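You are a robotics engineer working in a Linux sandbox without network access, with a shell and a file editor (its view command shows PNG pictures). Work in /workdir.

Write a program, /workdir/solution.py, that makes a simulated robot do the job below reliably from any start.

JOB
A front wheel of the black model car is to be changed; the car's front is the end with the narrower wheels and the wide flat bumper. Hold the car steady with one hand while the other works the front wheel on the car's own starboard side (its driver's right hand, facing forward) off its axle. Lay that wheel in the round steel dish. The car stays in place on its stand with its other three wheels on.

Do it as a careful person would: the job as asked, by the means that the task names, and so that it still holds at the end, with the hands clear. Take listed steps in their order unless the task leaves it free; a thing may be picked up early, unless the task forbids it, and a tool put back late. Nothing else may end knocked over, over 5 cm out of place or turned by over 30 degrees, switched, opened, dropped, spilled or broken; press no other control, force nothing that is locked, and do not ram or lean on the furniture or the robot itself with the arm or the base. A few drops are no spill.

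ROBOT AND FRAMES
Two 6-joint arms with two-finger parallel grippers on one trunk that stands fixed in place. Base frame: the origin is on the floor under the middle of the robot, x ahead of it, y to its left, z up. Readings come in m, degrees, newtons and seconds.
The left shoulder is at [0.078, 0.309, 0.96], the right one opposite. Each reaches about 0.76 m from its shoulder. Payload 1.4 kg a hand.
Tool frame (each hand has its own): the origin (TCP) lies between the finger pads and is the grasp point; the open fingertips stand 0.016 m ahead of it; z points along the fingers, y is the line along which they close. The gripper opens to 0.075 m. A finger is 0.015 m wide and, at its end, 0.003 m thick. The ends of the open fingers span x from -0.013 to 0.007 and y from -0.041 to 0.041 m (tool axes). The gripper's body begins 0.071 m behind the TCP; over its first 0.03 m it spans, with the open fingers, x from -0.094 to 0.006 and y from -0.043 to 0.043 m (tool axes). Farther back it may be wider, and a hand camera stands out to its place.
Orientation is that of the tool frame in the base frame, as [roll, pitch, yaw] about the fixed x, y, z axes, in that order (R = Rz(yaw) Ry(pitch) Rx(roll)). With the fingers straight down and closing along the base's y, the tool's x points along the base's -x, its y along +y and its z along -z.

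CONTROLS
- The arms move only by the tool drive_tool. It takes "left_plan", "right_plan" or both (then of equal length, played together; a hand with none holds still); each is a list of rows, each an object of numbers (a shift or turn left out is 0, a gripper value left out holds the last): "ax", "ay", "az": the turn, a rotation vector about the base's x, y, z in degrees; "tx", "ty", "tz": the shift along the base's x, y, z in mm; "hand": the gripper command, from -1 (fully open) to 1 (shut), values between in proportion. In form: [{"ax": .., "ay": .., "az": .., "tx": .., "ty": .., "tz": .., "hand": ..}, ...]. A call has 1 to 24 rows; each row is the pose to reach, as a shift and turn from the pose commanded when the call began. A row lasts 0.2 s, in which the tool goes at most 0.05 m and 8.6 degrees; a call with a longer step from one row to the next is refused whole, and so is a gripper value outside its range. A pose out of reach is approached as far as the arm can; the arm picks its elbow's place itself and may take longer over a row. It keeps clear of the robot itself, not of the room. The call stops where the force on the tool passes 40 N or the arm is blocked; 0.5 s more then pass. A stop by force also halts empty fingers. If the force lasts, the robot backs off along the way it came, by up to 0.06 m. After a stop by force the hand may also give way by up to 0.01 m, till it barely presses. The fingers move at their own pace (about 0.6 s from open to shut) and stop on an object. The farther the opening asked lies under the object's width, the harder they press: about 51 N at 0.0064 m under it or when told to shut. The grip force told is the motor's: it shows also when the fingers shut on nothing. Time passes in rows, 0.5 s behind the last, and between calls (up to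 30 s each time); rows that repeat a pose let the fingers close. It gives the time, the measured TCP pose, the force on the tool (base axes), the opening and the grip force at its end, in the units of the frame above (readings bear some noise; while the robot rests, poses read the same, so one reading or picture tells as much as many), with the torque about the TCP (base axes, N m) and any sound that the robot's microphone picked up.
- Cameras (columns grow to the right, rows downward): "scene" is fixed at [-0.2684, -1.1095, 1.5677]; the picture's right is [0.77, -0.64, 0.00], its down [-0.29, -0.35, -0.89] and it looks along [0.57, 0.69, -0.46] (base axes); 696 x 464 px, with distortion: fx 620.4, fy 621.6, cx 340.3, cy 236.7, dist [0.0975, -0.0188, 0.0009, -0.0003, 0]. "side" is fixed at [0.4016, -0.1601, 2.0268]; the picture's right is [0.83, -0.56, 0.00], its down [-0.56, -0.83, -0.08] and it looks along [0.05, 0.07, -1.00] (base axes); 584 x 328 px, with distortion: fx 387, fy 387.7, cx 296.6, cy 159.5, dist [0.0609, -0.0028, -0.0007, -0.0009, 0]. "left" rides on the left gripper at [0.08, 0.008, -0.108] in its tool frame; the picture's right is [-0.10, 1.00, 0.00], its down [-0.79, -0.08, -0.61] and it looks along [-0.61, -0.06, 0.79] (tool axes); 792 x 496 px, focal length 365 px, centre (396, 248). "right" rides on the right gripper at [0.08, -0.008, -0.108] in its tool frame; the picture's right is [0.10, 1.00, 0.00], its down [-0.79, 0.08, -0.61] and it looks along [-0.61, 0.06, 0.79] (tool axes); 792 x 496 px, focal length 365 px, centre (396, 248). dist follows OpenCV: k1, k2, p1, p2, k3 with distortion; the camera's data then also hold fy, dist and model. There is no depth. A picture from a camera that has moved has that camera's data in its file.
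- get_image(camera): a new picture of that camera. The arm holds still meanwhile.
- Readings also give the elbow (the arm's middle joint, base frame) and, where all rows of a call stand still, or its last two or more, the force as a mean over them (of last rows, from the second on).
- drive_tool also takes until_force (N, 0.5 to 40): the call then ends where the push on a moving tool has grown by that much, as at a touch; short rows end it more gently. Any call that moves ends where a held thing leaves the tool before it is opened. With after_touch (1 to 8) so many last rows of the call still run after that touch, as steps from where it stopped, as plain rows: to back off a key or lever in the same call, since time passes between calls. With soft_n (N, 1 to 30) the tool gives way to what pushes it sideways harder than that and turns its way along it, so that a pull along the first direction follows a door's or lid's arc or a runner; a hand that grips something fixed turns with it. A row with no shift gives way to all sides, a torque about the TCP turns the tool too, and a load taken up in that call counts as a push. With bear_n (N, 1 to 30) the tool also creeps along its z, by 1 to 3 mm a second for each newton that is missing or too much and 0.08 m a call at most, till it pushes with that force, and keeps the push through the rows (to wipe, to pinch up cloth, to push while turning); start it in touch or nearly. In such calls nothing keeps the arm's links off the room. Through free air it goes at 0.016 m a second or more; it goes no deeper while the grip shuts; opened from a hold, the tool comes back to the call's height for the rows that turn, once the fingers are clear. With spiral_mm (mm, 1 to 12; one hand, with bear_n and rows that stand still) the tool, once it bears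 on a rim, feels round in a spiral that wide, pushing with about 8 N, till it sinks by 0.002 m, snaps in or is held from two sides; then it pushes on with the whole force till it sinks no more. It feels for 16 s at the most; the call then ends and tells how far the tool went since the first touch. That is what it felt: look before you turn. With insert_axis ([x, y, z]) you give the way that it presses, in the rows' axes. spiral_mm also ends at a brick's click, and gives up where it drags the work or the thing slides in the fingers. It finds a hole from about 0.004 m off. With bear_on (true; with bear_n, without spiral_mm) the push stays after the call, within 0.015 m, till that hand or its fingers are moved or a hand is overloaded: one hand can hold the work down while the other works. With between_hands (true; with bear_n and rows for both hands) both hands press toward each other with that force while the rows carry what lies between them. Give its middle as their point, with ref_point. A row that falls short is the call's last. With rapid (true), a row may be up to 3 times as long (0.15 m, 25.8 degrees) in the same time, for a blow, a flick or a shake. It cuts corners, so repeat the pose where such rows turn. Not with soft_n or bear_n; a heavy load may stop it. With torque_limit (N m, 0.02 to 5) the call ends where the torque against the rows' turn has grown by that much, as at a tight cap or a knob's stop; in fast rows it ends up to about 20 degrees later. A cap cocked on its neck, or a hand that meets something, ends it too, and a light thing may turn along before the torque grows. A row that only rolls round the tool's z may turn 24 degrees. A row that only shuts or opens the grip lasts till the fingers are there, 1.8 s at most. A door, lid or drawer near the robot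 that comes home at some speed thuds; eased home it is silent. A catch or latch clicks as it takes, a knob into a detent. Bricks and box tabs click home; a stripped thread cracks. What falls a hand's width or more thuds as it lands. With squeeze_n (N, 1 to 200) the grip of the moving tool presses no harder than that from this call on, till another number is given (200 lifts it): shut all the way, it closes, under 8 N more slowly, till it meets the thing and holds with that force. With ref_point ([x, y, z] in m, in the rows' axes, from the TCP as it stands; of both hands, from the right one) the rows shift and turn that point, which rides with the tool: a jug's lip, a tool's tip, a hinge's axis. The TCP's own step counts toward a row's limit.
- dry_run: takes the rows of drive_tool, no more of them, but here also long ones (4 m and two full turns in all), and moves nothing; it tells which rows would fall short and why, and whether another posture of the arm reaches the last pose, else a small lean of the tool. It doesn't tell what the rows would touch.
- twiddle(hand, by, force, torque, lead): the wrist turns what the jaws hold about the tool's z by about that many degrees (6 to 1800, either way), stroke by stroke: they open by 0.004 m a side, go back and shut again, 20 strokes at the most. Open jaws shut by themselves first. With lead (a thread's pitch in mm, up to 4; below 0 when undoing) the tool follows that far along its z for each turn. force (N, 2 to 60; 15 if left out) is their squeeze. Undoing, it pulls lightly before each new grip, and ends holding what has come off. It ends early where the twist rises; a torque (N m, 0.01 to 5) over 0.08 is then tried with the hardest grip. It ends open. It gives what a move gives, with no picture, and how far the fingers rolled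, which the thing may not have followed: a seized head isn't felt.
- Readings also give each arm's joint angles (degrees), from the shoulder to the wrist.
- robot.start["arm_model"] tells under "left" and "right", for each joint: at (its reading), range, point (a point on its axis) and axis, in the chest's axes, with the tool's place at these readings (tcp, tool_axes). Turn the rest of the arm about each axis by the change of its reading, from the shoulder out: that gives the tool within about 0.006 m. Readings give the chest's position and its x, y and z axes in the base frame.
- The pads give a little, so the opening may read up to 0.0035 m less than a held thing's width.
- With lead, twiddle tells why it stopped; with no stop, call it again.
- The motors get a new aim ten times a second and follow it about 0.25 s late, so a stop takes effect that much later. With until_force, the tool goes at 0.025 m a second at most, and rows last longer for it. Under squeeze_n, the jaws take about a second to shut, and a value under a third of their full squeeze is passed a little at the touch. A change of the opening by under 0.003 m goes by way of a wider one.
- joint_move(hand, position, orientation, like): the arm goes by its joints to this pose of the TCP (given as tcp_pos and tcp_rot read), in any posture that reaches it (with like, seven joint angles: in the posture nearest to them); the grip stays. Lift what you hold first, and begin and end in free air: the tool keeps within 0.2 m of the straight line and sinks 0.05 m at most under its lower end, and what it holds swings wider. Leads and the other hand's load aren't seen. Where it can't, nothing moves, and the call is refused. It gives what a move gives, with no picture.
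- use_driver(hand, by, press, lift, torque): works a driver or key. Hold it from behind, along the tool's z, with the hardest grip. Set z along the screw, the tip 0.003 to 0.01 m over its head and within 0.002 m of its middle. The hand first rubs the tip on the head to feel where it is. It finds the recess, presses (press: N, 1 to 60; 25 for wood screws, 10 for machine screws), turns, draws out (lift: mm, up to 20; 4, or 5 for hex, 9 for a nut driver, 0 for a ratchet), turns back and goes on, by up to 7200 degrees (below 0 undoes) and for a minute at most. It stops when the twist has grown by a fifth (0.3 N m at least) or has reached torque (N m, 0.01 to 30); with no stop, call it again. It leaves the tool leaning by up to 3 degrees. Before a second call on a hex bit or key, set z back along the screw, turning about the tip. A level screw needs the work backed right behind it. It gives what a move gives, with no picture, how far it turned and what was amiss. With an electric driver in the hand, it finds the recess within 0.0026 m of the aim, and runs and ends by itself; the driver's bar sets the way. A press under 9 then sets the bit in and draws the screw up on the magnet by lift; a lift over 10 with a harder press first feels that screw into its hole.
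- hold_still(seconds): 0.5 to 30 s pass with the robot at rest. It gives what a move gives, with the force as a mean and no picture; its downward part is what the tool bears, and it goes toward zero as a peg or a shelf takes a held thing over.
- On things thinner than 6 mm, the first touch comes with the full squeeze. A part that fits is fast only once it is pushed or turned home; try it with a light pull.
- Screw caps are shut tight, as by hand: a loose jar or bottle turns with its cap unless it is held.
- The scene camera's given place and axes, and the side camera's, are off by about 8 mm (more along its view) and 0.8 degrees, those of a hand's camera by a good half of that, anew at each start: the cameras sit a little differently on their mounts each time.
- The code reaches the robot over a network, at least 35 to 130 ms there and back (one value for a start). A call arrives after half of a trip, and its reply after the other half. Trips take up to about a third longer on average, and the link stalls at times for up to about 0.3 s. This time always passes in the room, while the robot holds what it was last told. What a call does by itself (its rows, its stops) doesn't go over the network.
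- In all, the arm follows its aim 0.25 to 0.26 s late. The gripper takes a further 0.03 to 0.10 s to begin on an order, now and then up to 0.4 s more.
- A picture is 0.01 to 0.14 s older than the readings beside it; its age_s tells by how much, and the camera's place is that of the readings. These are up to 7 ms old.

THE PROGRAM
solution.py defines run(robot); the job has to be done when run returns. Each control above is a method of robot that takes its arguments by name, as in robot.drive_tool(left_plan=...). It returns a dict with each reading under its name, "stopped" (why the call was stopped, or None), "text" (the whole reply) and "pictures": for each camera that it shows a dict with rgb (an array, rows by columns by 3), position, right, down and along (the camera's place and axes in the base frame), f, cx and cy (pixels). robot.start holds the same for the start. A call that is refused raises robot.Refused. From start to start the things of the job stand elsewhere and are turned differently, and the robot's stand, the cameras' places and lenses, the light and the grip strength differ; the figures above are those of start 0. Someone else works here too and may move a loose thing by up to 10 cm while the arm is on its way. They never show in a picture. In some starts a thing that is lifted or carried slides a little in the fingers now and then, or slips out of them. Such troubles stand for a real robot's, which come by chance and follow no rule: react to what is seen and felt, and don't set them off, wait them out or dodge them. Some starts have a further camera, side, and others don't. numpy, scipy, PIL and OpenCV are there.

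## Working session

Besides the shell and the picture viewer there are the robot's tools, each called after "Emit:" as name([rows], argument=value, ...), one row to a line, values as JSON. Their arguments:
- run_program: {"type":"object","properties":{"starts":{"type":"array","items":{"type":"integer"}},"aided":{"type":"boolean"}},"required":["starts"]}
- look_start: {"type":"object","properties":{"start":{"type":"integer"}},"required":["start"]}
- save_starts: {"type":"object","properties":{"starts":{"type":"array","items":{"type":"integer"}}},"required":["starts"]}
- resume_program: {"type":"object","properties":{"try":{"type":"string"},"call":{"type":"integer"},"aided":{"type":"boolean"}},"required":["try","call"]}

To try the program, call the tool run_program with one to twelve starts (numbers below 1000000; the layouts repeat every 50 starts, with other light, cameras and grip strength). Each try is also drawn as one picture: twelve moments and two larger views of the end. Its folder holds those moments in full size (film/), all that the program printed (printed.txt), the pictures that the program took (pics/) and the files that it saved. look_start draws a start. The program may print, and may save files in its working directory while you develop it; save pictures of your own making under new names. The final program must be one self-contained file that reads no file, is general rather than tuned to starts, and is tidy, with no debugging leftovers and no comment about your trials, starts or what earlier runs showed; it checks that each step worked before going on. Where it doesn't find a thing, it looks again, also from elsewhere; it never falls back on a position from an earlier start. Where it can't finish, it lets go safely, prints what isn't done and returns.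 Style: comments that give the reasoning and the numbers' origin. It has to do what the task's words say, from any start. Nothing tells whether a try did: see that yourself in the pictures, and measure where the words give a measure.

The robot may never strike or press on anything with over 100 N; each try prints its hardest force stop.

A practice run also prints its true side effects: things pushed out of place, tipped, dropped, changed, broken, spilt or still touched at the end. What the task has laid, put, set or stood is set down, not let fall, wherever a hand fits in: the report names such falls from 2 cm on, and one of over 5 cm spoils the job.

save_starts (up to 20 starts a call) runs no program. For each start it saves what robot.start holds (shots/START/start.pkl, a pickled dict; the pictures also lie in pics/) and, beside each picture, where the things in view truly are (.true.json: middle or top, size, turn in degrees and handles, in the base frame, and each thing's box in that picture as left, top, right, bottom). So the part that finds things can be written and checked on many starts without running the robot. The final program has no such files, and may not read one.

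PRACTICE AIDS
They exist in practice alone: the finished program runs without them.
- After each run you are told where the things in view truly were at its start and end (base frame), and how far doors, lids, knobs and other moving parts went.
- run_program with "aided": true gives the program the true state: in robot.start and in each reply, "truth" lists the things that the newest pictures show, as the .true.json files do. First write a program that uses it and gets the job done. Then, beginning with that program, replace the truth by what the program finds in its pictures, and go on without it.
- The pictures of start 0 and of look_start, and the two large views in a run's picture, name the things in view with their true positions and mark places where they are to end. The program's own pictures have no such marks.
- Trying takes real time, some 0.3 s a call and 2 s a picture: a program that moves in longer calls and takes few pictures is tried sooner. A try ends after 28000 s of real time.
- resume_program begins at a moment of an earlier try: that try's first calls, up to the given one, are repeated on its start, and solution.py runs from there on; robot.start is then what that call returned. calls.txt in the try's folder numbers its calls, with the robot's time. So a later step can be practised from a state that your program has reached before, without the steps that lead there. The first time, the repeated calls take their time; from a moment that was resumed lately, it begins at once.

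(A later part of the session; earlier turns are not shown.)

```bash
cd /workdir && sed -n 560,882p dev/main.py
```

```text
def grip_wheel(arm, model, wheel, rot, approach, hold=HOLD):
    """Bring the jaws round the tyre by sight and shut them. Returns the wheel in the hand.

    Going straight in, a fingertip that is 3 mm off would butt against the wheel's face. So
    the jaws go in well to one side, where the round tyre leaves them a centimetre, and
    slide onto the diameter from there: if they touch then, they only glance."""
    aside = np.cross(rot @ Y, wheel.rot @ X)
    aside *= np.sign(aside @ rot @ [-1, 0, -2])  # toward the hand's body
    before = -approach * 0.036  # the fingertips are 10 mm short of the tyre

    def sight(wheel, offset):
        arm.settle(wheel.pos - rot @ hold + offset, rot, 0.0015)
        found = believed(arm.look().refine(model, wheel, 0.004, 2), WHEEL_SEEN, 'the wheel')
        return wheel._replace(pos=found.pos)

    first_seen = sight(wheel, before)
    arm.settle(first_seen.pos - rot @ hold + before + aside * 0.036, rot, 0.004)
    wheel = sight(first_seen, aside * 0.023)
    # Friction and play let the hand trail the level part of the slide by a third.
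    arm.travel(wheel.pos - aside * [0.008, 0.008, 0], rot, hold, 0.012)
    for _ in range(3):
        wheel = sight(wheel, ORIGIN)
        if np.linalg.norm(wheel.pos - first_seen.pos) > 0.014:
            raise Setback('a finger pushes the wheel ahead of it')
        miss = np.abs(arm.tool.relate(wheel).pos - hold)
        if np.all(miss < (0.003, 0.0018, 0.004)):
            break
    if np.any(miss > (0.008, 0.004, 0.008)):
        raise Setback('the jaws cannot be lined up with the wheel')
    arm.grip(SHUT)
    if not grips_tyre(arm):
        raise Setback('the jaws did not close on the tyre')
    return arm.tool.relate(wheel)


def grips_tyre(arm):
    return abs(arm.width - 2 * WHEEL_RADIUS) < 0.0045


def pull_wheel(right, left, car, axle):
    """Pull in small steps, of about 7 N each, till the wheel pops out of its seat."""
    start, before = right.tool, left.look()
    for _ in range(7):
        right.nudge(-axle * 0.005)
        if 'pop' in right.heard:
            return
        if (start.pos - right.tool.pos) @ axle > 0.015:
            # Without the sound, the wheel is off only if the car stayed behind.
            if left.look().travelled(before, car.at(SLEEVE.mean(0)), -axle) < 0.004:
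                return
            break
    right.settle(start.pos, start.rot, 0.003)  # puts the car back if it came along
    raise Setback('the wheel did not come off its axle')


def loosen_wheel(left, right, car):
    """Ends with the loosened wheel in the right hand, and the left hand on the car.
    Returns where the wheel sat, as the right arm reads it, and the axle's direction."""
    seen = find_car_again(right, car)
    # The car stands level; the mean of two cameras' headings is better than either.
    level = turn(UP * heading((car.rot + seen.rot) @ X))
    if abs(heading(level @ X)) > 45:
        raise Setback("the car's starboard side is turned away from the robot")
    wheel, rot = face_wheel(right, Pose(seen.pos, level))
    car, steer = touch_deck(left, car)
    axle = steer @ level @ X
    held = grip_wheel(right, WHEEL, Pose(wheel.pos, steer @ level), steer @ rot, axle)
    # The firm push comes last, as the robot would keep the right hand away from a command
    # that lies so deep. It slants against the pull, the more so the more the fingers do,
    # which spares the soft wrist; the stand's friction alone holds about 8 N of that.
    slant = np.linalg.norm(left.tool.rot[:2, 2])
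    press_deck(left, car, level @ [11 * slant, -3 * slant, -15])
    seat = Pose(right.tool.at(held.pos), level)
    pull_wheel(right, left, car, axle)
    right.held = held
    return seat, axle


def take_over_bench(arm, seat, axle):
    """The wheel leaves its axle beyond the bench's edge. Take it over the bench by the
    shortest way, low and turned flat, where it would neither fall far nor roll."""
    rot, aft = arm.tool.rot, seat.rot @ Y
    # The axle reaches through the wheel's whole width; 12 mm more allow for the hand's lag.
    arm.travel(seat.pos - axle * 0.047 + UP * 0.003, rot, arm.held.pos, 0.01)
    # Round the axle's end, then across the bumper, at a height that clears the dish's rim.
    arm.travel(seat.at((-0.043, -0.035, 0.035)), turn(aft * 15) @ rot, arm.held.pos)
    arm.way_out = []
    arm.travel(seat.at((0.09, -0.155, 0.042)), turn(aft * 90) @ rot, arm.held.pos)


# ------------------------------------------------------ laying it in the dish

def look_past_wheel(arm):
    """A picture with the held wheel hidden. Follows the wheel if it has slid in the jaws."""
    if not grips_tyre(arm):
        raise Setback('the wheel slipped out of the jaws')
    view = arm.look()
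    wheel = view.refine(WHEEL, arm.tool.carry(arm.held), 0.004, 6)
    if wheel.score > WHEEL_IN_HAND:
        arm.held = arm.tool.relate(wheel)
    view.hide(arm.tool.carry(arm.held).at(TYRE * 1.05))
    return view


def bring_over(arm, spot, clearance, step=0.03, short=0.0):
    """Hold the wheel as flat as reach allows, with its lowest point so far over the spot,
    or at that height but short of the spot along the slant of the fingers."""
    axis = arm.held.rot @ X
    if axis[2] < 0.7:  # taken standing, from above: a level hand would not fit into the dish
        axis = UP
    flat = Rotation.align_vectors([UP], [axis])[0].as_matrix()
    # The hand's slant to the axle adds to the reach when its body leans toward the robot.
    roll = 100 if axis[0] < 0 else 0
    wish = pointing(0, arm.bearing(spot), roll) @ flat
    rot = arm.reachable(spot + UP * (clearance + 0.025), wish, arm.held.pos, (1, 1, 0.15))
    lying = rot @ arm.held.rot
    # A slanting wheel tips forward from its low edge when it is let go; allow for that.
    back = (lying @ X * WHEEL_HALF + rot @ UP * short) * [1, 1, 0]
    arm.travel(spot - back + UP * (clearance + underside(lying)), rot, arm.held.pos, step)


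def sight_dish(arm, dish):
    """Carry the wheel up to where the dish was, and find it anew."""
    for shift, height in ((ORIGIN, 0.035), (ORIGIN, 0.1), (Y * 0.1, 0.1), (-Y * 0.08, 0.1),
                          (-X * 0.08, 0.1)):
        # Stopping short keeps the dish in the picture, and the arm off the end of its reach.
        bring_over(arm, dish.pos + shift, height, short=height + DISH_DEPTH)
        guess = Pose(dish.pos, np.eye(3))
        found = look_past_wheel(arm).search(DISH, guess, (0.14, 0.14, 0.035), (2, 2, 0))
        if found.score > DISH_SEEN:
            return found
    raise Setback('the dish is not to be seen')


def set_down(arm, floor):
    """Lower the wheel till it rests at about this height, let go and draw the hand off."""
    start = arm.tool.pos[2]
    for step in range(1, 16):
        before = arm.tool.pos[2]
        arm.nudge(-UP * 0.005)
        wheel = arm.tool.carry(arm.held)
        height = wheel.pos[2] - underside(wheel.rot) - floor
        lag = step * 0.005 - (start - arm.tool.pos[2])
        halted = before - arm.tool.pos[2] < 0.0013
        # Friction alone lets the hand trail by up to 15 mm; beyond that it is borne.
        if (halted and height < 0.006) or height < -0.005 or lag > 0.017:
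            break
    held, arm.held = arm.held, None
    # The lag is added, so that the hand truly rises and does not drag the wheel sideways.
    away = arm.tool.pos - arm.tool.rot @ UP * 0.04 + UP * (0.015 + max(lag, 0))
    arm.way_out = [Pose(away + UP * 0.04 - X * 0.03, arm.tool.rot)]
    arm.grip(OPEN)
    arm.travel(away, arm.tool.rot, step=0.01)
    if arm.look().refine(WHEEL, arm.tool.carry(held), 0.003, 10).score > WHEEL_IN_HAND:
        arm.held = held
        arm.grip(SHUT)
        raise Setback('the wheel stuck between the open jaws')


def lay_in_dish(arm, dish):
    # Someone may have moved the dish: follow it till it is found where it was expected.
    for _ in range(3):
        expected, dish = dish, sight_dish(arm, dish)
        if level_distance(dish, expected) < 0.04:
            break
    # First to just over the rim, then to just over the floor.
    for clearance in (DISH_DEPTH + 0.012, 0.015):
        bring_over(arm, dish.pos - UP * DISH_DEPTH, clearance, 0.01)
        arm.way_out = [Pose(arm.tool.pos + UP * 0.05, arm.tool.rot)]
        found = look_past_wheel(arm).search(DISH, dish, 0.02, (2, 2, 0))
        dish = believed(found, DISH_SEEN, 'the dish')
    bring_over(arm, dish.pos - UP * DISH_DEPTH, 0.006, 0.006)
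    set_down(arm, dish.pos[2] - DISH_DEPTH)


# ---------------------------------------------------- fetching a fallen wheel

def look_past_car(arm, seat):
    """A picture with the car hidden: its black parts are easily taken for a wheel."""
    view = arm.look()
    view.hide(seat.at(CHASSIS))
    return view


def spot_fallen_wheels(arm, dish, seat, earlier):
    """Yield what looks like a wheel on the bench and was not there in the earlier view:
    spare tyres lie there too."""
    for y, yaw in DISH_LOOKOUTS:
        arm.stand_by(y, yaw)
        view = look_past_car(arm, seat)
        ahead = np.r_[arm.tool.pos[:2], dish.pos[2] - DISH_HEIGHT] + turn(UP * yaw) @ X * 0.25
        for _ in range(3):
            wheel = spot_wheel(view, ahead, (0.2, 0.25, 0.015), LYING + STANDING, 10)
            view.hide(wheel.at(TYRE * 1.3))
            darker = view.darkness(wheel.pos) - earlier.darkness(wheel.pos) > 1.5
            # The dish was empty, but as it mirrors dark things, it need not have been bright.
            on_dish = level_distance(wheel, dish) < DISH_RADIUS
            if wheel.score > LOOSE_WHEEL_SEEN and (darker or on_dish):
                yield wheel


def from_above(arm, wheel):
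    """The hand's orientation for taking a loose wheel, with the jaws across a diameter."""
    reach = arm.reachable(wheel.pos, pointing(15, arm.bearing(wheel.pos)))
    across = np.cross(reach @ UP, wheel.rot @ X)
    # Of the two ways round, take the one that rolls the wrist less.
    across /= np.copysign(np.linalg.norm(across), across @ (2 * reach + arm.tool.rot) @ Y)
    return np.column_stack([np.cross(across, reach @ UP), across, reach @ UP])


def pick_up(arm, wheel, bench, seat):
    """Take a loose wheel. Returns False if it proves to be no wheel."""
    # Two looks, with the wheel at these places of the tool frame, well inside the picture.
    for ahead in ([-0.03, 0, 0.15], [0, 0, 0.085]):
        arm.travel(wheel.pos, from_above(arm, wheel), ahead)
        wheel = spot_wheel(look_past_car(arm, seat), np.r_[wheel.pos[:2], bench],
                           (0.06, 0.06, 0.02), LYING + STANDING + LEANING, 15)
        if wheel.score < LOOSE_WHEEL_NEAR:
            return False
    rot = from_above(arm, wheel)
    arm.way_out = [Pose(wheel.pos - rot @ UP * 0.03 + UP * 0.06, rot)]
    # Held 7 mm higher, the fingertips stay a centimetre over the bench and pass flat tools.
    arm.held = grip_wheel(arm, LOOSE_WHEEL, wheel, rot, rot @ UP, HOLD - UP @ rot * 0.007)
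    return True


# ------------------------------------------------------------------- the job

ATTEMPTS = 5


class Job:
    """What has been found and done so far, so that a new attempt goes on from there."""

    def __init__(self, robot):
        shared = dict(robot.start), {}
        self.left, self.right = Arm(robot, 'left', *shared), Arm(robot, 'right', *shared)
        self.dish = None
        self.first_view = None  # the bench before the wheel came off
        self.seat = None        # where the wheel sat, once it is off

    @property
    def wheel_off(self):
        return self.seat is not None

    def attempt(self):
        """Returns only when the wheel is seen in the dish, with both hands clear."""
        self.withdraw()
        if self.right.held is None:
            if self.wheel_off and self.wheel_in_dish():
                return
            self.fetch_wheel()
            self.withdraw()
        if self.right.held is None:
            raise Setback('the wheel slipped out of the jaws')
        lay_in_dish(self.right, self.dish)
        self.withdraw()
        if not self.wheel_in_dish():
            raise Setback('the wheel is not in the dish')

    def fetch_wheel(self):
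        left, right = self.left, self.right
        if self.wheel_off:
            for wheel in spot_fallen_wheels(right, self.dish, self.seat, self.first_view):
                if pick_up(right, wheel, self.dish.pos[2] - DISH_HEIGHT, self.seat):
                    return
        # A wheel that slipped out early may still hang on its axle.
        calibrate(left, 0.2)
        calibrate(right, -0.2)
        car = find_car(left)
        if not self.wheel_off:
            # The rim is about as high as the axle.
            self.dish, self.first_view = find_dish(right, car.pos[2])
        self.seat, axle = loosen_wheel(left, right, car)
        left.press(-UP * 10)  # with the pull gone, a slanting push would slide the stand
        take_over_bench(right, self.seat, axle)

    def wheel_in_dish(self):
        self.dish, view = find_dish(self.right, self.dish.pos[2])
        wheel = spot_wheel(view, self.dish.pos - UP * DISH_DEPTH, (0.03, 0.03, 0.008), LYING, 3)
        inside = level_distance(wheel, self.dish) < DISH_RADIUS - WHEEL_RADIUS
        return wheel.score > WHEEL_IN_DISH and inside

    def withdraw(self):
        """Take both hands back into free air; the right one keeps a wheel that is off."""
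        left, right = self.left, self.right
        if right.held is None or not grips_tyre(right):
            right.held = None
            right.grip(OPEN)
            right.back_out()
        if left.way_out:
            left.back_out()
            left.stand_by(*CAR_LOOKOUTS[0])
        right.back_out()

    def give_up(self):
        """Put a held wheel down where the dish was last seen: if the dish has gone from
        there, it has left the bench free."""
        self.withdraw()
        if self.right.held is not None:
            bring_over(self.right, self.dish.pos, 0.02)
            set_down(self.right, self.dish.pos[2] - DISH_HEIGHT)
            self.withdraw()
        self.right.stand_by(*DISH_LOOKOUTS[0])


def run(robot):
    job = Job(robot)
    for _ in range(ATTEMPTS):
        try:
            job.attempt()
            print('The starboard front wheel is off the car and lies in the dish.')
            return
        except Setback as why:
            print(f'Setback: {why}.')
    try:
        job.give_up()
    except Setback as why:
        print(f'Not done: the hands are not clear, as {why}.')
    place = 'off the car, but not in the dish' if job.wheel_off else 'still on the car'
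    print(f'Not done: the wheel is {place}.')
```

```bash
cd /workdir && python - <<'E'
p='dev/main.py'
s=open(p).read()
s=s.replace("ATTEMPTS = 5\n","ATTEMPTS = 7  # each slip costs one, and a wheel that stands on its tread may roll from the jaws\n")
open(p,'w').write(s)
E
awk 'length>100' dev/main.py; cp dev/main.py dev/main_v48.py; cp dev/main.py solution.py; python -m py_compile solution.py && grep -n "truth\|open(\|pickle\|imwrite" solution.py; grep -n ATTEMPTS solution.py
```

```text
790:ATTEMPTS = 7  # each slip costs one, and a wheel that stands on its tread may roll from the jaws
870:    for _ in range(ATTEMPTS):
```

Emit:
run_program(starts=[440,442,443,444,445,446,448,449,400,401,402,403])

```text
start 440: the program ran to its end; ended at 95 s after 73 calls; force stops 0; side effects: none; picture: runs/054_start440/film.png
truly, at the start (base frame, m): model car middle [0.534, 0.069, 0.936], turned -90.0 degrees; steel parts dish middle [0.485, -0.407, 0.871], turned -101.0 degrees; pliers middle [0.446, -0.177, 0.857], turned -153.0 degrees; front wheel middle [0.428, -0.047, 0.896], turned -86.0 degrees; body clip middle [0.481, -0.096, 0.914], turned -65.0 degrees; pliers handle middle [0.439, -0.208, 0.858], turned to 0.0 degrees (shut 0.0, open 32.0); right body post middle [0.485, -0.095, 0.909], turned to -0.0 degrees (shut -90.0, open 90.0); red battery lead middle [0.444, 0.029, 0.908]; black battery lead middle [0.45, 0.029, 0.909]; right front battery strap middle [0.449, 0.04, 0.895], turned -90.0 degrees; right battery plug middle [0.444, 0.06, 0.907], turned 3.0 degrees; rear wheel middle [0.412, 0.244, 0.901], turned -86.0 degrees; car power switch middle [0.49, 0.037, 0.915], slid to 0.0 (shut 0.0, open 0.004); body clip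 middle [0.574, -0.087, 0.914], turned -144.0 degrees; pack A connector middle [0.443, 0.084, 0.907], turned to -0.0 degrees (shut 0.0, open 40.0); left body post middle [0.576, -0.091, 0.909], turned to -0.0 degrees (shut -90.0, open 90.0)
truly, at the end (base frame, m): model car middle [0.535, 0.069, 0.936], turned -90.0 degrees; right front axle middle [0.423, -0.049, 0.896], turned to 0.0 degrees (shut 0.0, open 360.0); steel parts dish middle [0.485, -0.407, 0.871], turned -101.0 degrees; rear wheel middle [0.412, 0.243, 0.901], turned -86.0 degrees; right rear battery strap middle [0.443, 0.131, 0.896], turned -90.0 degrees; pack A connector middle [0.443, 0.083, 0.907], turned to -0.0 degrees (shut 0.0, open 40.0); pinion gear middle [0.474, 0.167, 0.91], turned to 0.1 degrees (shut 0.0, open 360.0); spur gear middle [0.468, 0.2, 0.906], turned to -0.0 degrees (shut 0.0, open 360.0); right battery plug middle [0.445, 0.059, 0.907], turned 4.0 degrees; battery pack middle [0.439, 0.097, 0.9], turned -86.0 degrees; red battery lead middle [0.445, 0.028, 0.907]; black battery lead middle [0.451, 0.028, 0.909]; right front battery strap middle [0.45, 0.039, 0.895], turned -90.0 degrees; front wheel middle [0.485, -0.403, 0.881], turned -174.0 degrees; car power switch middle [0.491, 0.036, 0.915], slid to 0.0 (shut 0.0, open 0.004); right steering knuckle middle [0.435, -0.048, 0.896], turned to -0.6 degrees (shut -14.0, open 14.0)
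truly, parts that move: pliers handle turns from 0 (shut) to 32 (open) degrees: 0 at the start, 0 to 0 on the way, 0 at the end; right body post turns from -90 (shut) to 90 (open) degrees: -0 at the start, -0 to -0 on the way, 0 at the end; car power switch slides from 0 (shut) to 4 (open) mm: 0 at the start, 0 to 0 on the way, 0 at the end; pack A connector turns from 0 (shut) to 40 (open) degrees: -0 at the start, -0 to -0 on the way, -0 at the end; left body post turns from -90 (shut) to 90 (open) degrees: -0 at the start, -0 to -0 on the way, 0 at the end; spur gear turns from 0 (shut) to 360 (open) degrees: 0 at the start, 0 to 0 on the way, -0 at the end; pinion gear turns from 0 (shut) to 360 (open) degrees: -0 at the start, -0 to 0.1 on the way, 0.1 at the end; right front axle turns from 0 (shut) to 360 (open) degrees: -0 at the start, -0 to 0.4 on the way, 0 at the end
The starboard front wheel is off the car and lies in the dish.

start 442: the program ran to its end; ended at 95 s after 69 calls; force stops 0; side effects: none; picture: runs/054_start442/film.png
truly, at the start (base frame, m): model car middle [0.534, 0.019, 0.936], turned -90.0 degrees; right front axle middle [0.422, -0.097, 0.896], turned to -0.0 degrees (shut 0.0, open 360.0); steel parts dish middle [0.583, -0.413, 0.871], turned -99.0 degrees; front wheel middle [0.428, -0.097, 0.896], turned -86.0 degrees; body clip middle [0.481, -0.146, 0.914], turned -65.0 degrees; right body post middle [0.485, -0.145, 0.909], turned to -0.0 degrees (shut -90.0, open 90.0); red battery lead middle [0.444, -0.021, 0.908]; pliers middle [0.446, -0.227, 0.857], turned -153.0 degrees; right front battery strap middle [0.449, -0.01, 0.895], turned -90.0 degrees; right battery plug middle [0.444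, 0.01, 0.907], turned 3.0 degrees; pliers handle middle [0.439, -0.258, 0.858], turned to 0.0 degrees (shut 0.0, open 32.0); car power switch middle [0.49, -0.013, 0.915], slid to 0.0 (shut 0.0, open 0.004); pack A connector middle [0.443, 0.034, 0.907], turned to -0.0 degrees (shut 0.0, open 40.0); battery pack middle [0.438, 0.048, 0.9], turned -87.0 degrees; body clip middle [0.574, -0.137, 0.914], turned -144.0 degrees; right rear battery strap middle [0.443, 0.083, 0.896], turned -90.0 degrees
truly, at the end (base frame, m): model car middle [0.535, 0.019, 0.936], turned -90.0 degrees; right front axle middle [0.423, -0.098, 0.896], turned to 0.2 degrees (shut 0.0, open 360.0); steel parts dish middle [0.583, -0.413, 0.871], turned -99.0 degrees; rear wheel middle [0.412, 0.193, 0.901], turned -86.0 degrees; spur gear middle [0.468, 0.151, 0.906], turned to -0.3 degrees (shut 0.0, open 360.0); pinion gear middle [0.474, 0.118, 0.91], turned to 0.9 degrees (shut 0.0, open 360.0); right rear battery strap middle [0.443, 0.082, 0.896], turned -90.0 degrees; pack A connector middle [0.443, 0.034, 0.907], turned to -0.0 degrees (shut 0.0, open 40.0); battery pack middle [0.438, 0.048, 0.9], turned -86.0 degrees; right battery plug middle [0.445, 0.009, 0.907], turned 4.0 degrees; right front battery strap middle [0.449, -0.011, 0.895], turned -90.0 degrees; red battery lead middle [0.445, -0.022, 0.907]; black battery lead middle [0.451, -0.022, 0.909]; cooling fan middle [0.522, 0.035, 0.916], turned to 0.0 degrees (shut 0.0, open 360.0); pliers handle middle [0.439, -0.258, 0.858], turned to 0.0 degrees (shut 0.0, open 32.0); car power switch middle [0.49, -0.014, 0.915], slid to 0.0 (shut 0.0, open 0.004)
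truly, parts that move: right front axle turns from 0 (shut) to 360 (open) degrees: -0 at the start, -0 to 0.2 on the way, 0.2 at the end; right body post turns from -90 (shut) to 90 (open) degrees: -0 at the start, -0 to -0 on the way, -0 at the end; pliers handle turns from 0 (shut) to 32 (open) degrees: 0 at the start, 0 to 0 on the way, 0 at the end; car power switch slides from 0 (shut) to 4 (open) mm: 0 at the start, 0 to 0 on the way, 0 at the end; pack A connector turns from 0 (shut) to 40 (open) degrees: -0 at the start, -0 to -0 on the way, -0 at the end; spur gear turns from 0 (shut) to 360 (open) degrees: 0 at the start, -0.3 to 0 on the way, -0.3 at the end; pinion gear turns from 0 (shut) to 360 (open) degrees: -0 at the start, -0 to 0.9 on the way, 0.9 at the end; cooling fan turns from 0 (shut) to 360 (open) degrees: 0 at the start, 0 to 0 on the way, 0 at the end
The starboard front wheel is off the car and lies in the dish.

start 443: the program ran to its end; ended at 103 s after 73 calls; force stops 0; side effects: none; picture: runs/054_start443/film.png
truly, at the start (base frame, m): model car middle [0.584, 0.069, 0.936], turned -90.0 degrees; right front axle middle [0.472, -0.047, 0.896], turned to -0.0 degrees (shut 0.0, open 360.0); steel parts dish middle [0.61, -0.367, 0.871], turned -2.0 degrees; front wheel middle [0.478, -0.047, 0.896], turned -86.0 degrees; right steering knuckle middle [0.484, -0.047, 0.896], turned to 0.0 degrees (shut -14.0, open 14.0); pliers middle [0.496, -0.177, 0.857], turned -153.0 degrees; red battery lead middle [0.494, 0.029, 0.908]; body clip middle [0.531, -0.096, 0.914], turned -65.0 degrees; black battery lead middle [0.5, 0.029, 0.909]; right front battery strap middle [0.499, 0.04, 0.895], turned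 -90.0 degrees; right body post middle [0.535, -0.095, 0.909], turned to -0.0 degrees (shut -90.0, open 90.0); right battery plug middle [0.494, 0.06, 0.907], turned 4.0 degrees; pliers handle middle [0.489, -0.208, 0.858], turned to 0.0 degrees (shut 0.0, open 32.0); pack A connector middle [0.493, 0.084, 0.907], turned to -0.0 degrees (shut 0.0, open 40.0); right rear axle middle [0.458, 0.244, 0.901], turned to -0.0 degrees (shut 0.0, open 360.0); battery pack middle [0.488, 0.098, 0.9], turned -86.0 degrees
truly, at the end (base frame, m): model car middle [0.585, 0.068, 0.936], turned -90.0 degrees; right front axle middle [0.473, -0.048, 0.896], turned to 11.6 degrees (shut 0.0, open 360.0); steel parts dish middle [0.61, -0.367, 0.871], turned -2.0 degrees; rear wheel middle [0.462, 0.243, 0.901], turned -86.0 degrees; right rear battery strap middle [0.493, 0.131, 0.896], turned -90.0 degrees; pack A connector middle [0.493, 0.083, 0.907], turned to -0.0 degrees (shut 0.0, open 40.0); right battery plug middle [0.495, 0.059, 0.907], turned 4.0 degrees; pinion gear middle [0.523, 0.167, 0.91], turned to 66.9 degrees (shut 0.0, open 360.0); spur gear middle [0.518, 0.2, 0.906], turned to -23.1 degrees (shut 0.0, open 360.0); battery pack middle [0.488, 0.097, 0.9], turned -86.0 degrees; red battery lead middle [0.495, 0.028, 0.908]; black battery lead middle [0.501, 0.028, 0.909]; right front battery strap middle [0.499, 0.039, 0.895], turned -90.0 degrees; car power switch middle [0.54, 0.036, 0.915], slid to 0.0 (shut 0.0, open 0.004); cooling fan middle [0.572, 0.085, 0.916], turned to 0.0 degrees (shut 0.0, open 360.0); right steering knuckle middle [0.484, -0.048, 0.896], turned to -0.8 degrees (shut -14.0, open 14.0)
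truly, parts that move: right front axle turns from 0 (shut) to 360 (open) degrees: -0 at the start, -0 to 11.9 on the way, 11.6 at the end; right steering knuckle turns from -14 (shut) to 14 (open) degrees: 0 at the start, -0.8 to 0 on the way, -0.8 at the end; right body post turns from -90 (shut) to 90 (open) degrees: -0 at the start, -0 to -0 on the way, 0 at the end; pliers handle turns from 0 (shut) to 32 (open) degrees: 0 at the start, 0 to 0 on the way, 0 at the end; pack A connector turns from 0 (shut) to 40 (open) degrees: -0 at the start, -0 to -0 on the way, -0 at the end; right rear axle turns from 0 (shut) to 360 (open) degrees: -0 at the start, -0 to -0 on the way, -0 at the end; spur gear turns from 0 (shut) to 360 (open) degrees: 0 at the start, -23.1 to 0 on the way, -23.1 at the end; pinion gear turns from 0 (shut) to 360 (open) degrees: -0 at the start, -0 to 66.9 on the way, 66.9 at the end
The starboard front wheel is off the car and lies in the dish.

start 444: the program ran to its end; ended at 100 s after 70 calls; force stops 0; side effects: none; picture: runs/054_start444/film.png
truly, at the start (base frame, m): model car middle [0.634, 0.069, 0.936], turned -90.0 degrees; right front axle middle [0.522, -0.048, 0.896], turned to -0.0 degrees (shut 0.0, open 360.0); steel parts dish middle [0.596, -0.429, 0.871], turned -91.0 degrees; rear wheel middle [0.512, 0.244, 0.901], turned -86.0 degrees; right rear battery strap middle [0.543, 0.133, 0.896], turned -90.0 degrees; pack A connector middle [0.543, 0.084, 0.907], turned to -0.0 degrees (shut 0.0, open 40.0); front wheel middle [0.528, -0.047, 0.896], turned -86.0 degrees; right steering knuckle middle [0.534, -0.047, 0.896], turned to 0.0 degrees (shut -14.0, open 14.0); right battery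 plug middle [0.544, 0.06, 0.907], turned 3.0 degrees; battery pack middle [0.538, 0.098, 0.9], turned -87.0 degrees; pliers middle [0.546, -0.177, 0.857], turned -153.0 degrees; red battery lead middle [0.544, 0.029, 0.908]; right front battery strap middle [0.549, 0.04, 0.895], turned -90.0 degrees; pinion gear middle [0.573, 0.168, 0.91], turned to -0.0 degrees (shut 0.0, open 360.0); spur gear middle [0.568, 0.201, 0.906], turned to 0.0 degrees (shut 0.0, open 360.0); body clip middle [0.581, -0.096, 0.914], turned -65.0 degrees
truly, at the end (base frame, m): model car middle [0.635, 0.069, 0.936], turned -90.0 degrees; right front axle middle [0.523, -0.049, 0.896], turned to 10.4 degrees (shut 0.0, open 360.0); steel parts dish middle [0.596, -0.429, 0.871], turned -91.0 degrees; rear wheel middle [0.512, 0.243, 0.901], turned -86.0 degrees; right rear battery strap middle [0.543, 0.132, 0.896], turned -90.0 degrees; pack A connector middle [0.543, 0.083, 0.907], turned to -0.0 degrees (shut 0.0, open 40.0); pinion gear middle [0.574, 0.167, 0.91], turned to 60.2 degrees (shut 0.0, open 360.0); right battery plug middle [0.545, 0.059, 0.907], turned 4.0 degrees; spur gear middle [0.568, 0.2, 0.906], turned to -20.8 degrees (shut 0.0, open 360.0); battery pack middle [0.539, 0.097, 0.9], turned -86.0 degrees; red battery lead middle [0.545, 0.028, 0.908]; right front battery strap middle [0.55, 0.039, 0.895], turned -90.0 degrees; black battery lead middle [0.551, 0.028, 0.909]; car power switch middle [0.591, 0.036, 0.915], slid to 0.0 (shut 0.0, open 0.004); cooling fan middle [0.623, 0.085, 0.916], turned to -0.0 degrees (shut 0.0, open 360.0); front wheel middle [0.593, -0.425, 0.881], turned -178.0 degrees
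truly, parts that move: right front axle turns from 0 (shut) to 360 (open) degrees: -0 at the start, -0 to 10.6 on the way, 10.4 at the end; pack A connector turns from 0 (shut) to 40 (open) degrees: -0 at the start, -0 to -0 on the way, -0 at the end; right steering knuckle turns from -14 (shut) to 14 (open) degrees: 0 at the start, -0.1 to 0.6 on the way, 0.6 at the end; pinion gear turns from 0 (shut) to 360 (open) degrees: -0 at the start, -0 to 60.2 on the way, 60.2 at the end; spur gear turns from 0 (shut) to 360 (open) degrees: 0 at the start, -20.8 to 0 on the way, -20.8 at the end; pliers handle turns from 0 (shut) to 32 (open) degrees: 0 at the start, 0 to 0 on the way, 0 at the end; right body post turns from -90 (shut) to 90 (open) degrees: -0 at the start, -0 to -0 on the way, -0 at the end; right rear axle turns from 0 (shut) to 360 (open) degrees: -0 at the start, -0 to -0 on the way, -0 at the end
The starboard front wheel is off the car and lies in the dish.

start 445: the program ran to its end; ended at 93 s after 69 calls; force stops 0; side effects: none; picture: runs/054_start445/film.png
truly, at the start (base frame, m): model car middle [0.584, 0.069, 0.936], turned -90.0 degrees; right front axle middle [0.472, -0.047, 0.896], turned to -0.0 degrees (shut 0.0, open 360.0); steel parts dish middle [0.614, -0.373, 0.871], turned 68.0 degrees; right rear battery strap middle [0.493, 0.133, 0.896], turned -90.0 degrees; pack A connector middle [0.493, 0.084, 0.907], turned to -0.0 degrees (shut 0.0, open 40.0); rear wheel middle [0.462, 0.244, 0.901], turned -86.0 degrees; right battery plug middle [0.494, 0.06, 0.907], turned 4.0 degrees; battery pack middle [0.488, 0.098, 0.9], turned -86.0 degrees; red battery lead middle [0.494, 0.029, 0.908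]; right front battery strap middle [0.499, 0.04, 0.895], turned -90.0 degrees; black battery lead middle [0.5, 0.029, 0.909]; pinion gear middle [0.523, 0.168, 0.91], turned to -0.0 degrees (shut 0.0, open 360.0); spur gear middle [0.518, 0.201, 0.906], turned to 0.0 degrees (shut 0.0, open 360.0); front wheel middle [0.478, -0.047, 0.896], turned -86.0 degrees; right steering knuckle middle [0.484, -0.047, 0.896], turned to 0.0 degrees (shut -14.0, open 14.0); pliers middle [0.496, -0.177, 0.857], turned -153.0 degrees
truly, at the end (base frame, m): model car middle [0.585, 0.069, 0.936], turned -90.0 degrees; right front axle middle [0.473, -0.048, 0.896], turned to 9.3 degrees (shut 0.0, open 360.0); steel parts dish middle [0.614, -0.373, 0.871], turned 68.0 degrees; rear wheel middle [0.462, 0.243, 0.901], turned -86.0 degrees; right rear battery strap middle [0.493, 0.132, 0.896], turned -90.0 degrees; pack A connector middle [0.493, 0.084, 0.907], turned to -0.0 degrees (shut 0.0, open 40.0); right battery plug middle [0.495, 0.059, 0.907], turned 4.0 degrees; pinion gear middle [0.524, 0.168, 0.91], turned to 53.8 degrees (shut 0.0, open 360.0); spur gear middle [0.518, 0.201, 0.906], turned to -18.6 degrees (shut 0.0, open 360.0); battery pack middle [0.488, 0.098, 0.9], turned -86.0 degrees; red battery lead middle [0.495, 0.028, 0.907]; black battery lead middle [0.501, 0.028, 0.909]; right front battery strap middle [0.499, 0.039, 0.895], turned -90.0 degrees; car power switch middle [0.54, 0.036, 0.915], slid to 0.0 (shut 0.0, open 0.004); cooling fan middle [0.572, 0.085, 0.916], turned to 0.0 degrees (shut 0.0, open 360.0); right steering knuckle middle [0.484, -0.047, 0.896], turned to -0.3 degrees (shut -14.0, open 14.0)
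truly, parts that move: right front axle turns from 0 (shut) to 360 (open) degrees: -0 at the start, -0 to 9.4 on the way, 9.3 at the end; pack A connector turns from 0 (shut) to 40 (open) degrees: -0 at the start, -0 to -0 on the way, -0 at the end; pinion gear turns from 0 (shut) to 360 (open) degrees: -0 at the start, -0 to 53.8 on the way, 53.8 at the end; spur gear turns from 0 (shut) to 360 (open) degrees: 0 at the start, -18.6 to 0 on the way, -18.6 at the end; right steering knuckle turns from -14 (shut) to 14 (open) degrees: 0 at the start, -0.4 to 0 on the way, -0.3 at the end; pliers handle turns from 0 (shut) to 32 (open) degrees: 0 at the start, 0 to 0 on the way, 0 at the end; right body post turns from -90 (shut) to 90 (open) degrees: -0 at the start, -0 to -0 on the way, 0 at the end; cooling fan turns from 0 (shut) to 360 (open) degrees: 0 at the start, 0 to 0 on the way, 0 at the end
The starboard front wheel is off the car and lies in the dish.

start 446: the program ran to its end; ended at 100 s after 74 calls; force stops 0; side effects: none; picture: runs/054_start446/film.png
truly, at the start (base frame, m): model car middle [0.584, 0.069, 0.936], turned -90.0 degrees; right front axle middle [0.472, -0.047, 0.896], turned to -0.0 degrees (shut 0.0, open 360.0); steel parts dish middle [0.606, -0.392, 0.871], turned 82.0 degrees; front wheel middle [0.478, -0.047, 0.896], turned -86.0 degrees; right steering knuckle middle [0.484, -0.047, 0.896], turned to 0.0 degrees (shut -14.0, open 14.0); pliers middle [0.496, -0.177, 0.857], turned -153.0 degrees; red battery lead middle [0.494, 0.029, 0.908]; body clip middle [0.531, -0.096, 0.914], turned -65.0 degrees; black battery lead middle [0.5, 0.029, 0.909]; right body post middle [0.535, -0.095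, 0.909], turned to -0.0 degrees (shut -90.0, open 90.0); right front battery strap middle [0.499, 0.04, 0.895], turned -90.0 degrees; right battery plug middle [0.494, 0.06, 0.907], turned 4.0 degrees; pliers handle middle [0.489, -0.208, 0.858], turned to 0.0 degrees (shut 0.0, open 32.0); pack A connector middle [0.493, 0.084, 0.907], turned to -0.0 degrees (shut 0.0, open 40.0); right rear axle middle [0.458, 0.244, 0.901], turned to -0.0 degrees (shut 0.0, open 360.0); rear wheel middle [0.462, 0.244, 0.901], turned -86.0 degrees
truly, at the end (base frame, m): model car middle [0.585, 0.069, 0.936], turned -90.0 degrees; right front axle middle [0.473, -0.048, 0.896], turned to -1.0 degrees (shut 0.0, open 360.0); steel parts dish middle [0.606, -0.392, 0.871], turned 82.0 degrees; rear wheel middle [0.462, 0.243, 0.901], turned -86.0 degrees; right rear battery strap middle [0.493, 0.132, 0.896], turned -90.0 degrees; pack A connector middle [0.493, 0.083, 0.907], turned to -0.0 degrees (shut 0.0, open 40.0); pinion gear middle [0.524, 0.167, 0.91], turned to -6.1 degrees (shut 0.0, open 360.0); spur gear middle [0.518, 0.2, 0.906], turned to 2.1 degrees (shut 0.0, open 360.0); battery pack middle [0.488, 0.097, 0.9], turned -86.0 degrees; red battery lead middle [0.495, 0.028, 0.908]; black battery lead middle [0.501, 0.028, 0.909]; right front battery strap middle [0.499, 0.039, 0.895], turned -90.0 degrees; car power switch middle [0.54, 0.036, 0.915], slid to 0.0 (shut 0.0, open 0.004); right steering knuckle middle [0.484, -0.048, 0.896], turned to -0.1 degrees (shut -14.0, open 14.0); pliers handle middle [0.489, -0.208, 0.858], turned to 0.0 degrees (shut 0.0, open 32.0); front wheel middle [0.603, -0.388, 0.881], turned 173.0 degrees
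truly, parts that move: right front axle turns from 0 (shut) to 360 (open) degrees: -0 at the start, -1.1 to -0 on the way, -1 at the end; right steering knuckle turns from -14 (shut) to 14 (open) degrees: 0 at the start, -0.1 to 0 on the way, -0.1 at the end; right body post turns from -90 (shut) to 90 (open) degrees: -0 at the start, -0 to -0 on the way, 0 at the end; pliers handle turns from 0 (shut) to 32 (open) degrees: 0 at the start, 0 to 0 on the way, 0 at the end; pack A connector turns from 0 (shut) to 40 (open) degrees: -0 at the start, -0 to -0 on the way, -0 at the end; right rear axle turns from 0 (shut) to 360 (open) degrees: -0 at the start, -0 to -0 on the way, -0 at the end; spur gear turns from 0 (shut) to 360 (open) degrees: 0 at the start, 0 to 2.1 on the way, 2.1 at the end; pinion gear turns from 0 (shut) to 360 (open) degrees: -0 at the start, -6.1 to -0 on the way, -6.1 at the end
The starboard front wheel is off the car and lies in the dish.

start 448: the program ran to its end; ended at 100 s after 72 calls; force stops 0; side effects: none; picture: runs/054_start448/film.png
truly, at the start (base frame, m): model car middle [0.584, 0.019, 0.936], turned -90.0 degrees; right front axle middle [0.472, -0.097, 0.896], turned to -0.0 degrees (shut 0.0, open 360.0); steel parts dish middle [0.607, -0.482, 0.871], turned 38.0 degrees; front wheel middle [0.478, -0.097, 0.896], turned -86.0 degrees; right steering knuckle middle [0.484, -0.097, 0.896], turned to 0.0 degrees (shut -14.0, open 14.0); right rear axle middle [0.458, 0.194, 0.901], turned to -0.0 degrees (shut 0.0, open 360.0); rear wheel middle [0.462, 0.194, 0.901], turned -86.0 degrees; pliers middle [0.496, -0.227, 0.857], turned -153.0 degrees; body clip middle [0.531, -0.146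, 0.914], turned -65.0 degrees; right rear battery strap middle [0.493, 0.083, 0.896], turned -90.0 degrees; pliers handle middle [0.489, -0.258, 0.858], turned to 0.0 degrees (shut 0.0, open 32.0); pack A connector middle [0.493, 0.034, 0.907], turned to -0.0 degrees (shut 0.0, open 40.0); right body post middle [0.535, -0.145, 0.909], turned to -0.0 degrees (shut -90.0, open 90.0); battery pack middle [0.488, 0.048, 0.9], turned -87.0 degrees; red battery lead middle [0.494, -0.021, 0.908]; right battery plug middle [0.494, 0.01, 0.907], turned 3.0 degrees
truly, at the end (base frame, m): model car middle [0.585, 0.019, 0.936], turned -90.0 degrees; right front axle middle [0.473, -0.098, 0.896], turned to 3.8 degrees (shut 0.0, open 360.0); steel parts dish middle [0.607, -0.482, 0.871], turned 38.0 degrees; rear wheel middle [0.462, 0.193, 0.901], turned -86.0 degrees; spur gear middle [0.518, 0.15, 0.906], turned to -7.7 degrees (shut 0.0, open 360.0); right rear battery strap middle [0.493, 0.082, 0.896], turned -90.0 degrees; pinion gear middle [0.524, 0.117, 0.91], turned to 22.2 degrees (shut 0.0, open 360.0); pack A connector middle [0.493, 0.033, 0.907], turned to -0.0 degrees (shut 0.0, open 40.0); battery pack middle [0.488, 0.047, 0.9], turned -86.0 degrees; red battery lead middle [0.495, -0.022, 0.907]; right front battery strap middle [0.499, -0.011, 0.895], turned -90.0 degrees; black battery lead middle [0.501, -0.022, 0.909]; pliers handle middle [0.489, -0.258, 0.858], turned to 0.0 degrees (shut 0.0, open 32.0); car power switch middle [0.54, -0.014, 0.915], slid to 0.0 (shut 0.0, open 0.004); pliers middle [0.496, -0.227, 0.857], turned -153.0 degrees; front wheel middle [0.601, -0.48, 0.881], turned 163.0 degrees
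truly, parts that move: right front axle turns from 0 (shut) to 360 (open) degrees: -0 at the start, -0 to 3.9 on the way, 3.8 at the end; right steering knuckle turns from -14 (shut) to 14 (open) degrees: 0 at the start, -0.4 to 0 on the way, -0.2 at the end; right rear axle turns from 0 (shut) to 360 (open) degrees: -0 at the start, -0 to -0 on the way, -0 at the end; pliers handle turns from 0 (shut) to 32 (open) degrees: 0 at the start, 0 to 0 on the way, 0 at the end; pack A connector turns from 0 (shut) to 40 (open) degrees: -0 at the start, -0 to -0 on the way, -0 at the end; right body post turns from -90 (shut) to 90 (open) degrees: -0 at the start, -0 to -0 on the way, -0 at the end; spur gear turns from 0 (shut) to 360 (open) degrees: 0 at the start, -7.7 to 0 on the way, -7.7 at the end; pinion gear turns from 0 (shut) to 360 (open) degrees: -0 at the start, -0 to 22.2 on the way, 22.2 at the end
The starboard front wheel is off the car and lies in the dish.

start 449: the program ran to its end; ended at 543 s after 237 calls; force stops 0; side effects: wheel front right on the floor; picture: runs/054_start449/film.png
truly, at the start (base frame, m): model car middle [0.584, 0.119, 0.936], turned -90.0 degrees; right front axle middle [0.472, 0.003, 0.896], turned to -0.0 degrees (shut 0.0, open 360.0); steel parts dish middle [0.619, -0.423, 0.871], turned -104.0 degrees; pack A connector middle [0.493, 0.134, 0.907], turned to -0.0 degrees (shut 0.0, open 40.0); right rear battery strap middle [0.493, 0.183, 0.896], turned -90.0 degrees; right battery plug middle [0.494, 0.11, 0.907], turned 4.0 degrees; battery pack middle [0.488, 0.148, 0.9], turned -86.0 degrees; red battery lead middle [0.494, 0.079, 0.908]; right front battery strap middle [0.499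, 0.09, 0.895], turned -90.0 degrees; black battery lead middle [0.5, 0.079, 0.909]; rear wheel middle [0.462, 0.294, 0.901], turned -86.0 degrees; pinion gear middle [0.523, 0.218, 0.91], turned to -0.0 degrees (shut 0.0, open 360.0); front wheel middle [0.478, 0.003, 0.896], turned -86.0 degrees; spur gear middle [0.518, 0.251, 0.906], turned to 0.0 degrees (shut 0.0, open 360.0); right steering knuckle middle [0.484, 0.003, 0.896], turned to 0.0 degrees (shut -14.0, open 14.0); pliers middle [0.496, -0.127, 0.857], turned -153.0 degrees
truly, at the end (base frame, m): model car middle [0.585, 0.119, 0.936], turned -90.0 degrees; right front axle middle [0.472, 0.002, 0.896], turned to 1.2 degrees (shut 0.0, open 360.0); steel parts dish middle [0.619, -0.423, 0.871], turned -104.0 degrees; pack A connector middle [0.493, 0.134, 0.907], turned to -0.0 degrees (shut 0.0, open 40.0); right battery plug middle [0.495, 0.109, 0.907], turned 4.0 degrees; right rear battery strap middle [0.493, 0.182, 0.896], turned -90.0 degrees; red battery lead middle [0.495, 0.078, 0.908]; black battery lead middle [0.501, 0.078, 0.909]; battery pack middle [0.488, 0.148, 0.9], turned -86.0 degrees; right front battery strap middle [0.499, 0.089, 0.895], turned -90.0 degrees; right rear axle middle [0.459, 0.293, 0.901], turned to 1.2 degrees (shut 0.0, open 360.0); rear wheel middle [0.462, 0.293, 0.901], turned -86.0 degrees; pinion gear middle [0.524, 0.217, 0.91], turned to 7.2 degrees (shut 0.0, open 360.0); spur gear middle [0.518, 0.251, 0.906], turned to -2.5 degrees (shut 0.0, open 360.0); right steering knuckle middle [0.484, 0.003, 0.896], turned to -0.3 degrees (shut -14.0, open 14.0); cooling fan middle [0.572, 0.135, 0.916], turned to -0.0 degrees (shut 0.0, open 360.0)
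truly, parts that move: right front axle turns from 0 (shut) to 360 (open) degrees: -0 at the start, -0 to 1.8 on the way, 1.2 at the end; pack A connector turns from 0 (shut) to 40 (open) degrees: -0 at the start, -0 to -0 on the way, -0 at the end; pinion gear turns from 0 (shut) to 360 (open) degrees: -0 at the start, -0 to 7.2 on the way, 7.2 at the end; spur gear turns from 0 (shut) to 360 (open) degrees: 0 at the start, -2.5 to 0 on the way, -2.5 at the end; right steering knuckle turns from -14 (shut) to 14 (open) degrees: 0 at the start, -0.3 to 0 on the way, -0.3 at the end; pliers handle turns from 0 (shut) to 32 (open) degrees: 0 at the start, 0 to 0 on the way, 0 at the end; cooling fan turns from 0 (shut) to 360 (open) degrees: 0 at the start, 0 to 0 on the way, -0 at the end; right body post turns from -90 (shut) to 90 (open) degrees: -0 at the start, -0 to -0 on the way, -0 at the end
Setback: the right arm was stopped: stopped in row 3 (right hand): the held thing left the tool; the commanded pose is now the measured one.
Setback: the wheel is not to be seen.
Setback: the wheel is not to be seen.
Setback: the wheel is not to be seen.
Setback: the wheel is not to be seen.
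Setback: the wheel is not to be seen.
Setback: the wheel is not to be seen.
Not done: the wheel is off the car, but not in the dish.

start 400: the program ran to its end; ended at 97 s after 71 calls; force stops 0; side effects: none; picture: runs/054_start400/film.png
truly, at the start (base frame, m): model car middle [0.584, 0.019, 0.936], turned -90.0 degrees; right front axle middle [0.472, -0.097, 0.896], turned to -0.0 degrees (shut 0.0, open 360.0); steel parts dish middle [0.536, -0.542, 0.871], turned 64.0 degrees; front wheel middle [0.478, -0.097, 0.896], turned -86.0 degrees; body clip middle [0.531, -0.146, 0.914], turned -65.0 degrees; red battery lead middle [0.494, -0.021, 0.908]; pliers middle [0.496, -0.227, 0.857], turned -153.0 degrees; right body post middle [0.535, -0.145, 0.909], turned to -0.0 degrees (shut -90.0, open 90.0); right front battery strap middle [0.499, -0.01, 0.895], turned -90.0 degrees; right battery plug middle [0.494, 0.01, 0.907], turned 3.0 degrees; pliers handle middle [0.489, -0.258, 0.858], turned to 0.0 degrees (shut 0.0, open 32.0); pack A connector middle [0.493, 0.034, 0.907], turned to -0.0 degrees (shut 0.0, open 40.0); car power switch middle [0.54, -0.013, 0.915], slid to 0.0 (shut 0.0, open 0.004); battery pack middle [0.488, 0.048, 0.9], turned -87.0 degrees; right rear battery strap middle [0.493, 0.083, 0.896], turned -90.0 degrees; rear wheel middle [0.462, 0.194, 0.901], turned -86.0 degrees
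truly, at the end (base frame, m): model car middle [0.585, 0.019, 0.936], turned -90.0 degrees; right front axle middle [0.473, -0.098, 0.896], turned to 4.6 degrees (shut 0.0, open 360.0); steel parts dish middle [0.536, -0.542, 0.871], turned 64.0 degrees; rear wheel middle [0.462, 0.193, 0.901], turned -86.0 degrees; right rear battery strap middle [0.493, 0.082, 0.896], turned -90.0 degrees; spur gear middle [0.518, 0.151, 0.906], turned to -9.2 degrees (shut 0.0, open 360.0); pinion gear middle [0.524, 0.117, 0.91], turned to 26.4 degrees (shut 0.0, open 360.0); pack A connector middle [0.493, 0.034, 0.907], turned to -0.0 degrees (shut 0.0, open 40.0); battery pack middle [0.488, 0.048, 0.9], turned -86.0 degrees; right battery plug middle [0.495, 0.009, 0.907], turned 4.0 degrees; red battery lead middle [0.495, -0.022, 0.907]; right front battery strap middle [0.499, -0.011, 0.895], turned -90.0 degrees; black battery lead middle [0.501, -0.022, 0.909]; cooling fan middle [0.572, 0.035, 0.916], turned to -0.0 degrees (shut 0.0, open 360.0); pliers handle middle [0.489, -0.258, 0.858], turned to 0.0 degrees (shut 0.0, open 32.0); car power switch middle [0.54, -0.014, 0.915], slid to 0.0 (shut 0.0, open 0.004)
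truly, parts that move: right front axle turns from 0 (shut) to 360 (open) degrees: -0 at the start, -0 to 4.9 on the way, 4.6 at the end; right body post turns from -90 (shut) to 90 (open) degrees: -0 at the start, -0 to -0 on the way, -0 at the end; pliers handle turns from 0 (shut) to 32 (open) degrees: 0 at the start, 0 to 0 on the way, 0 at the end; pack A connector turns from 0 (shut) to 40 (open) degrees: -0 at the start, -0 to -0 on the way, -0 at the end; car power switch slides from 0 (shut) to 4 (open) mm: 0 at the start, 0 to 0 on the way, 0 at the end; spur gear turns from 0 (shut) to 360 (open) degrees: 0 at the start, -9.2 to 0 on the way, -9.2 at the end; pinion gear turns from 0 (shut) to 360 (open) degrees: -0 at the start, -0 to 26.4 on the way, 26.4 at the end; right rear axle turns from 0 (shut) to 360 (open) degrees: -0 at the start, -0 to -0 on the way, -0 at the end
The starboard front wheel is off the car and lies in the dish.

start 401: the program ran to its end; ended at 94 s after 74 calls; force stops 0; side effects: none; picture: runs/054_start401/film.png
truly, at the start (base frame, m): model car middle [0.584, 0.119, 0.936], turned -90.0 degrees; right front axle middle [0.472, 0.003, 0.896], turned to -0.0 degrees (shut 0.0, open 360.0); steel parts dish middle [0.559, -0.386, 0.871], turned -175.0 degrees; front wheel middle [0.478, 0.003, 0.896], turned -86.0 degrees; right steering knuckle middle [0.484, 0.003, 0.896], turned to 0.0 degrees (shut -14.0, open 14.0); pliers middle [0.496, -0.127, 0.857], turned -153.0 degrees; body clip middle [0.531, -0.046, 0.914], turned -65.0 degrees; pliers handle middle [0.489, -0.158, 0.858], turned to 0.0 degrees (shut 0.0, open 32.0); right body post middle [0.535, -0.045, 0.909], turned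 to -0.0 degrees (shut -90.0, open 90.0); red battery lead middle [0.494, 0.079, 0.908]; black battery lead middle [0.5, 0.079, 0.909]; right front battery strap middle [0.499, 0.09, 0.895], turned -90.0 degrees; right battery plug middle [0.494, 0.11, 0.907], turned 3.0 degrees; rear wheel middle [0.462, 0.294, 0.901], turned -86.0 degrees; pack A connector middle [0.493, 0.134, 0.907], turned to -0.0 degrees (shut 0.0, open 40.0); battery pack middle [0.488, 0.148, 0.9], turned -87.0 degrees
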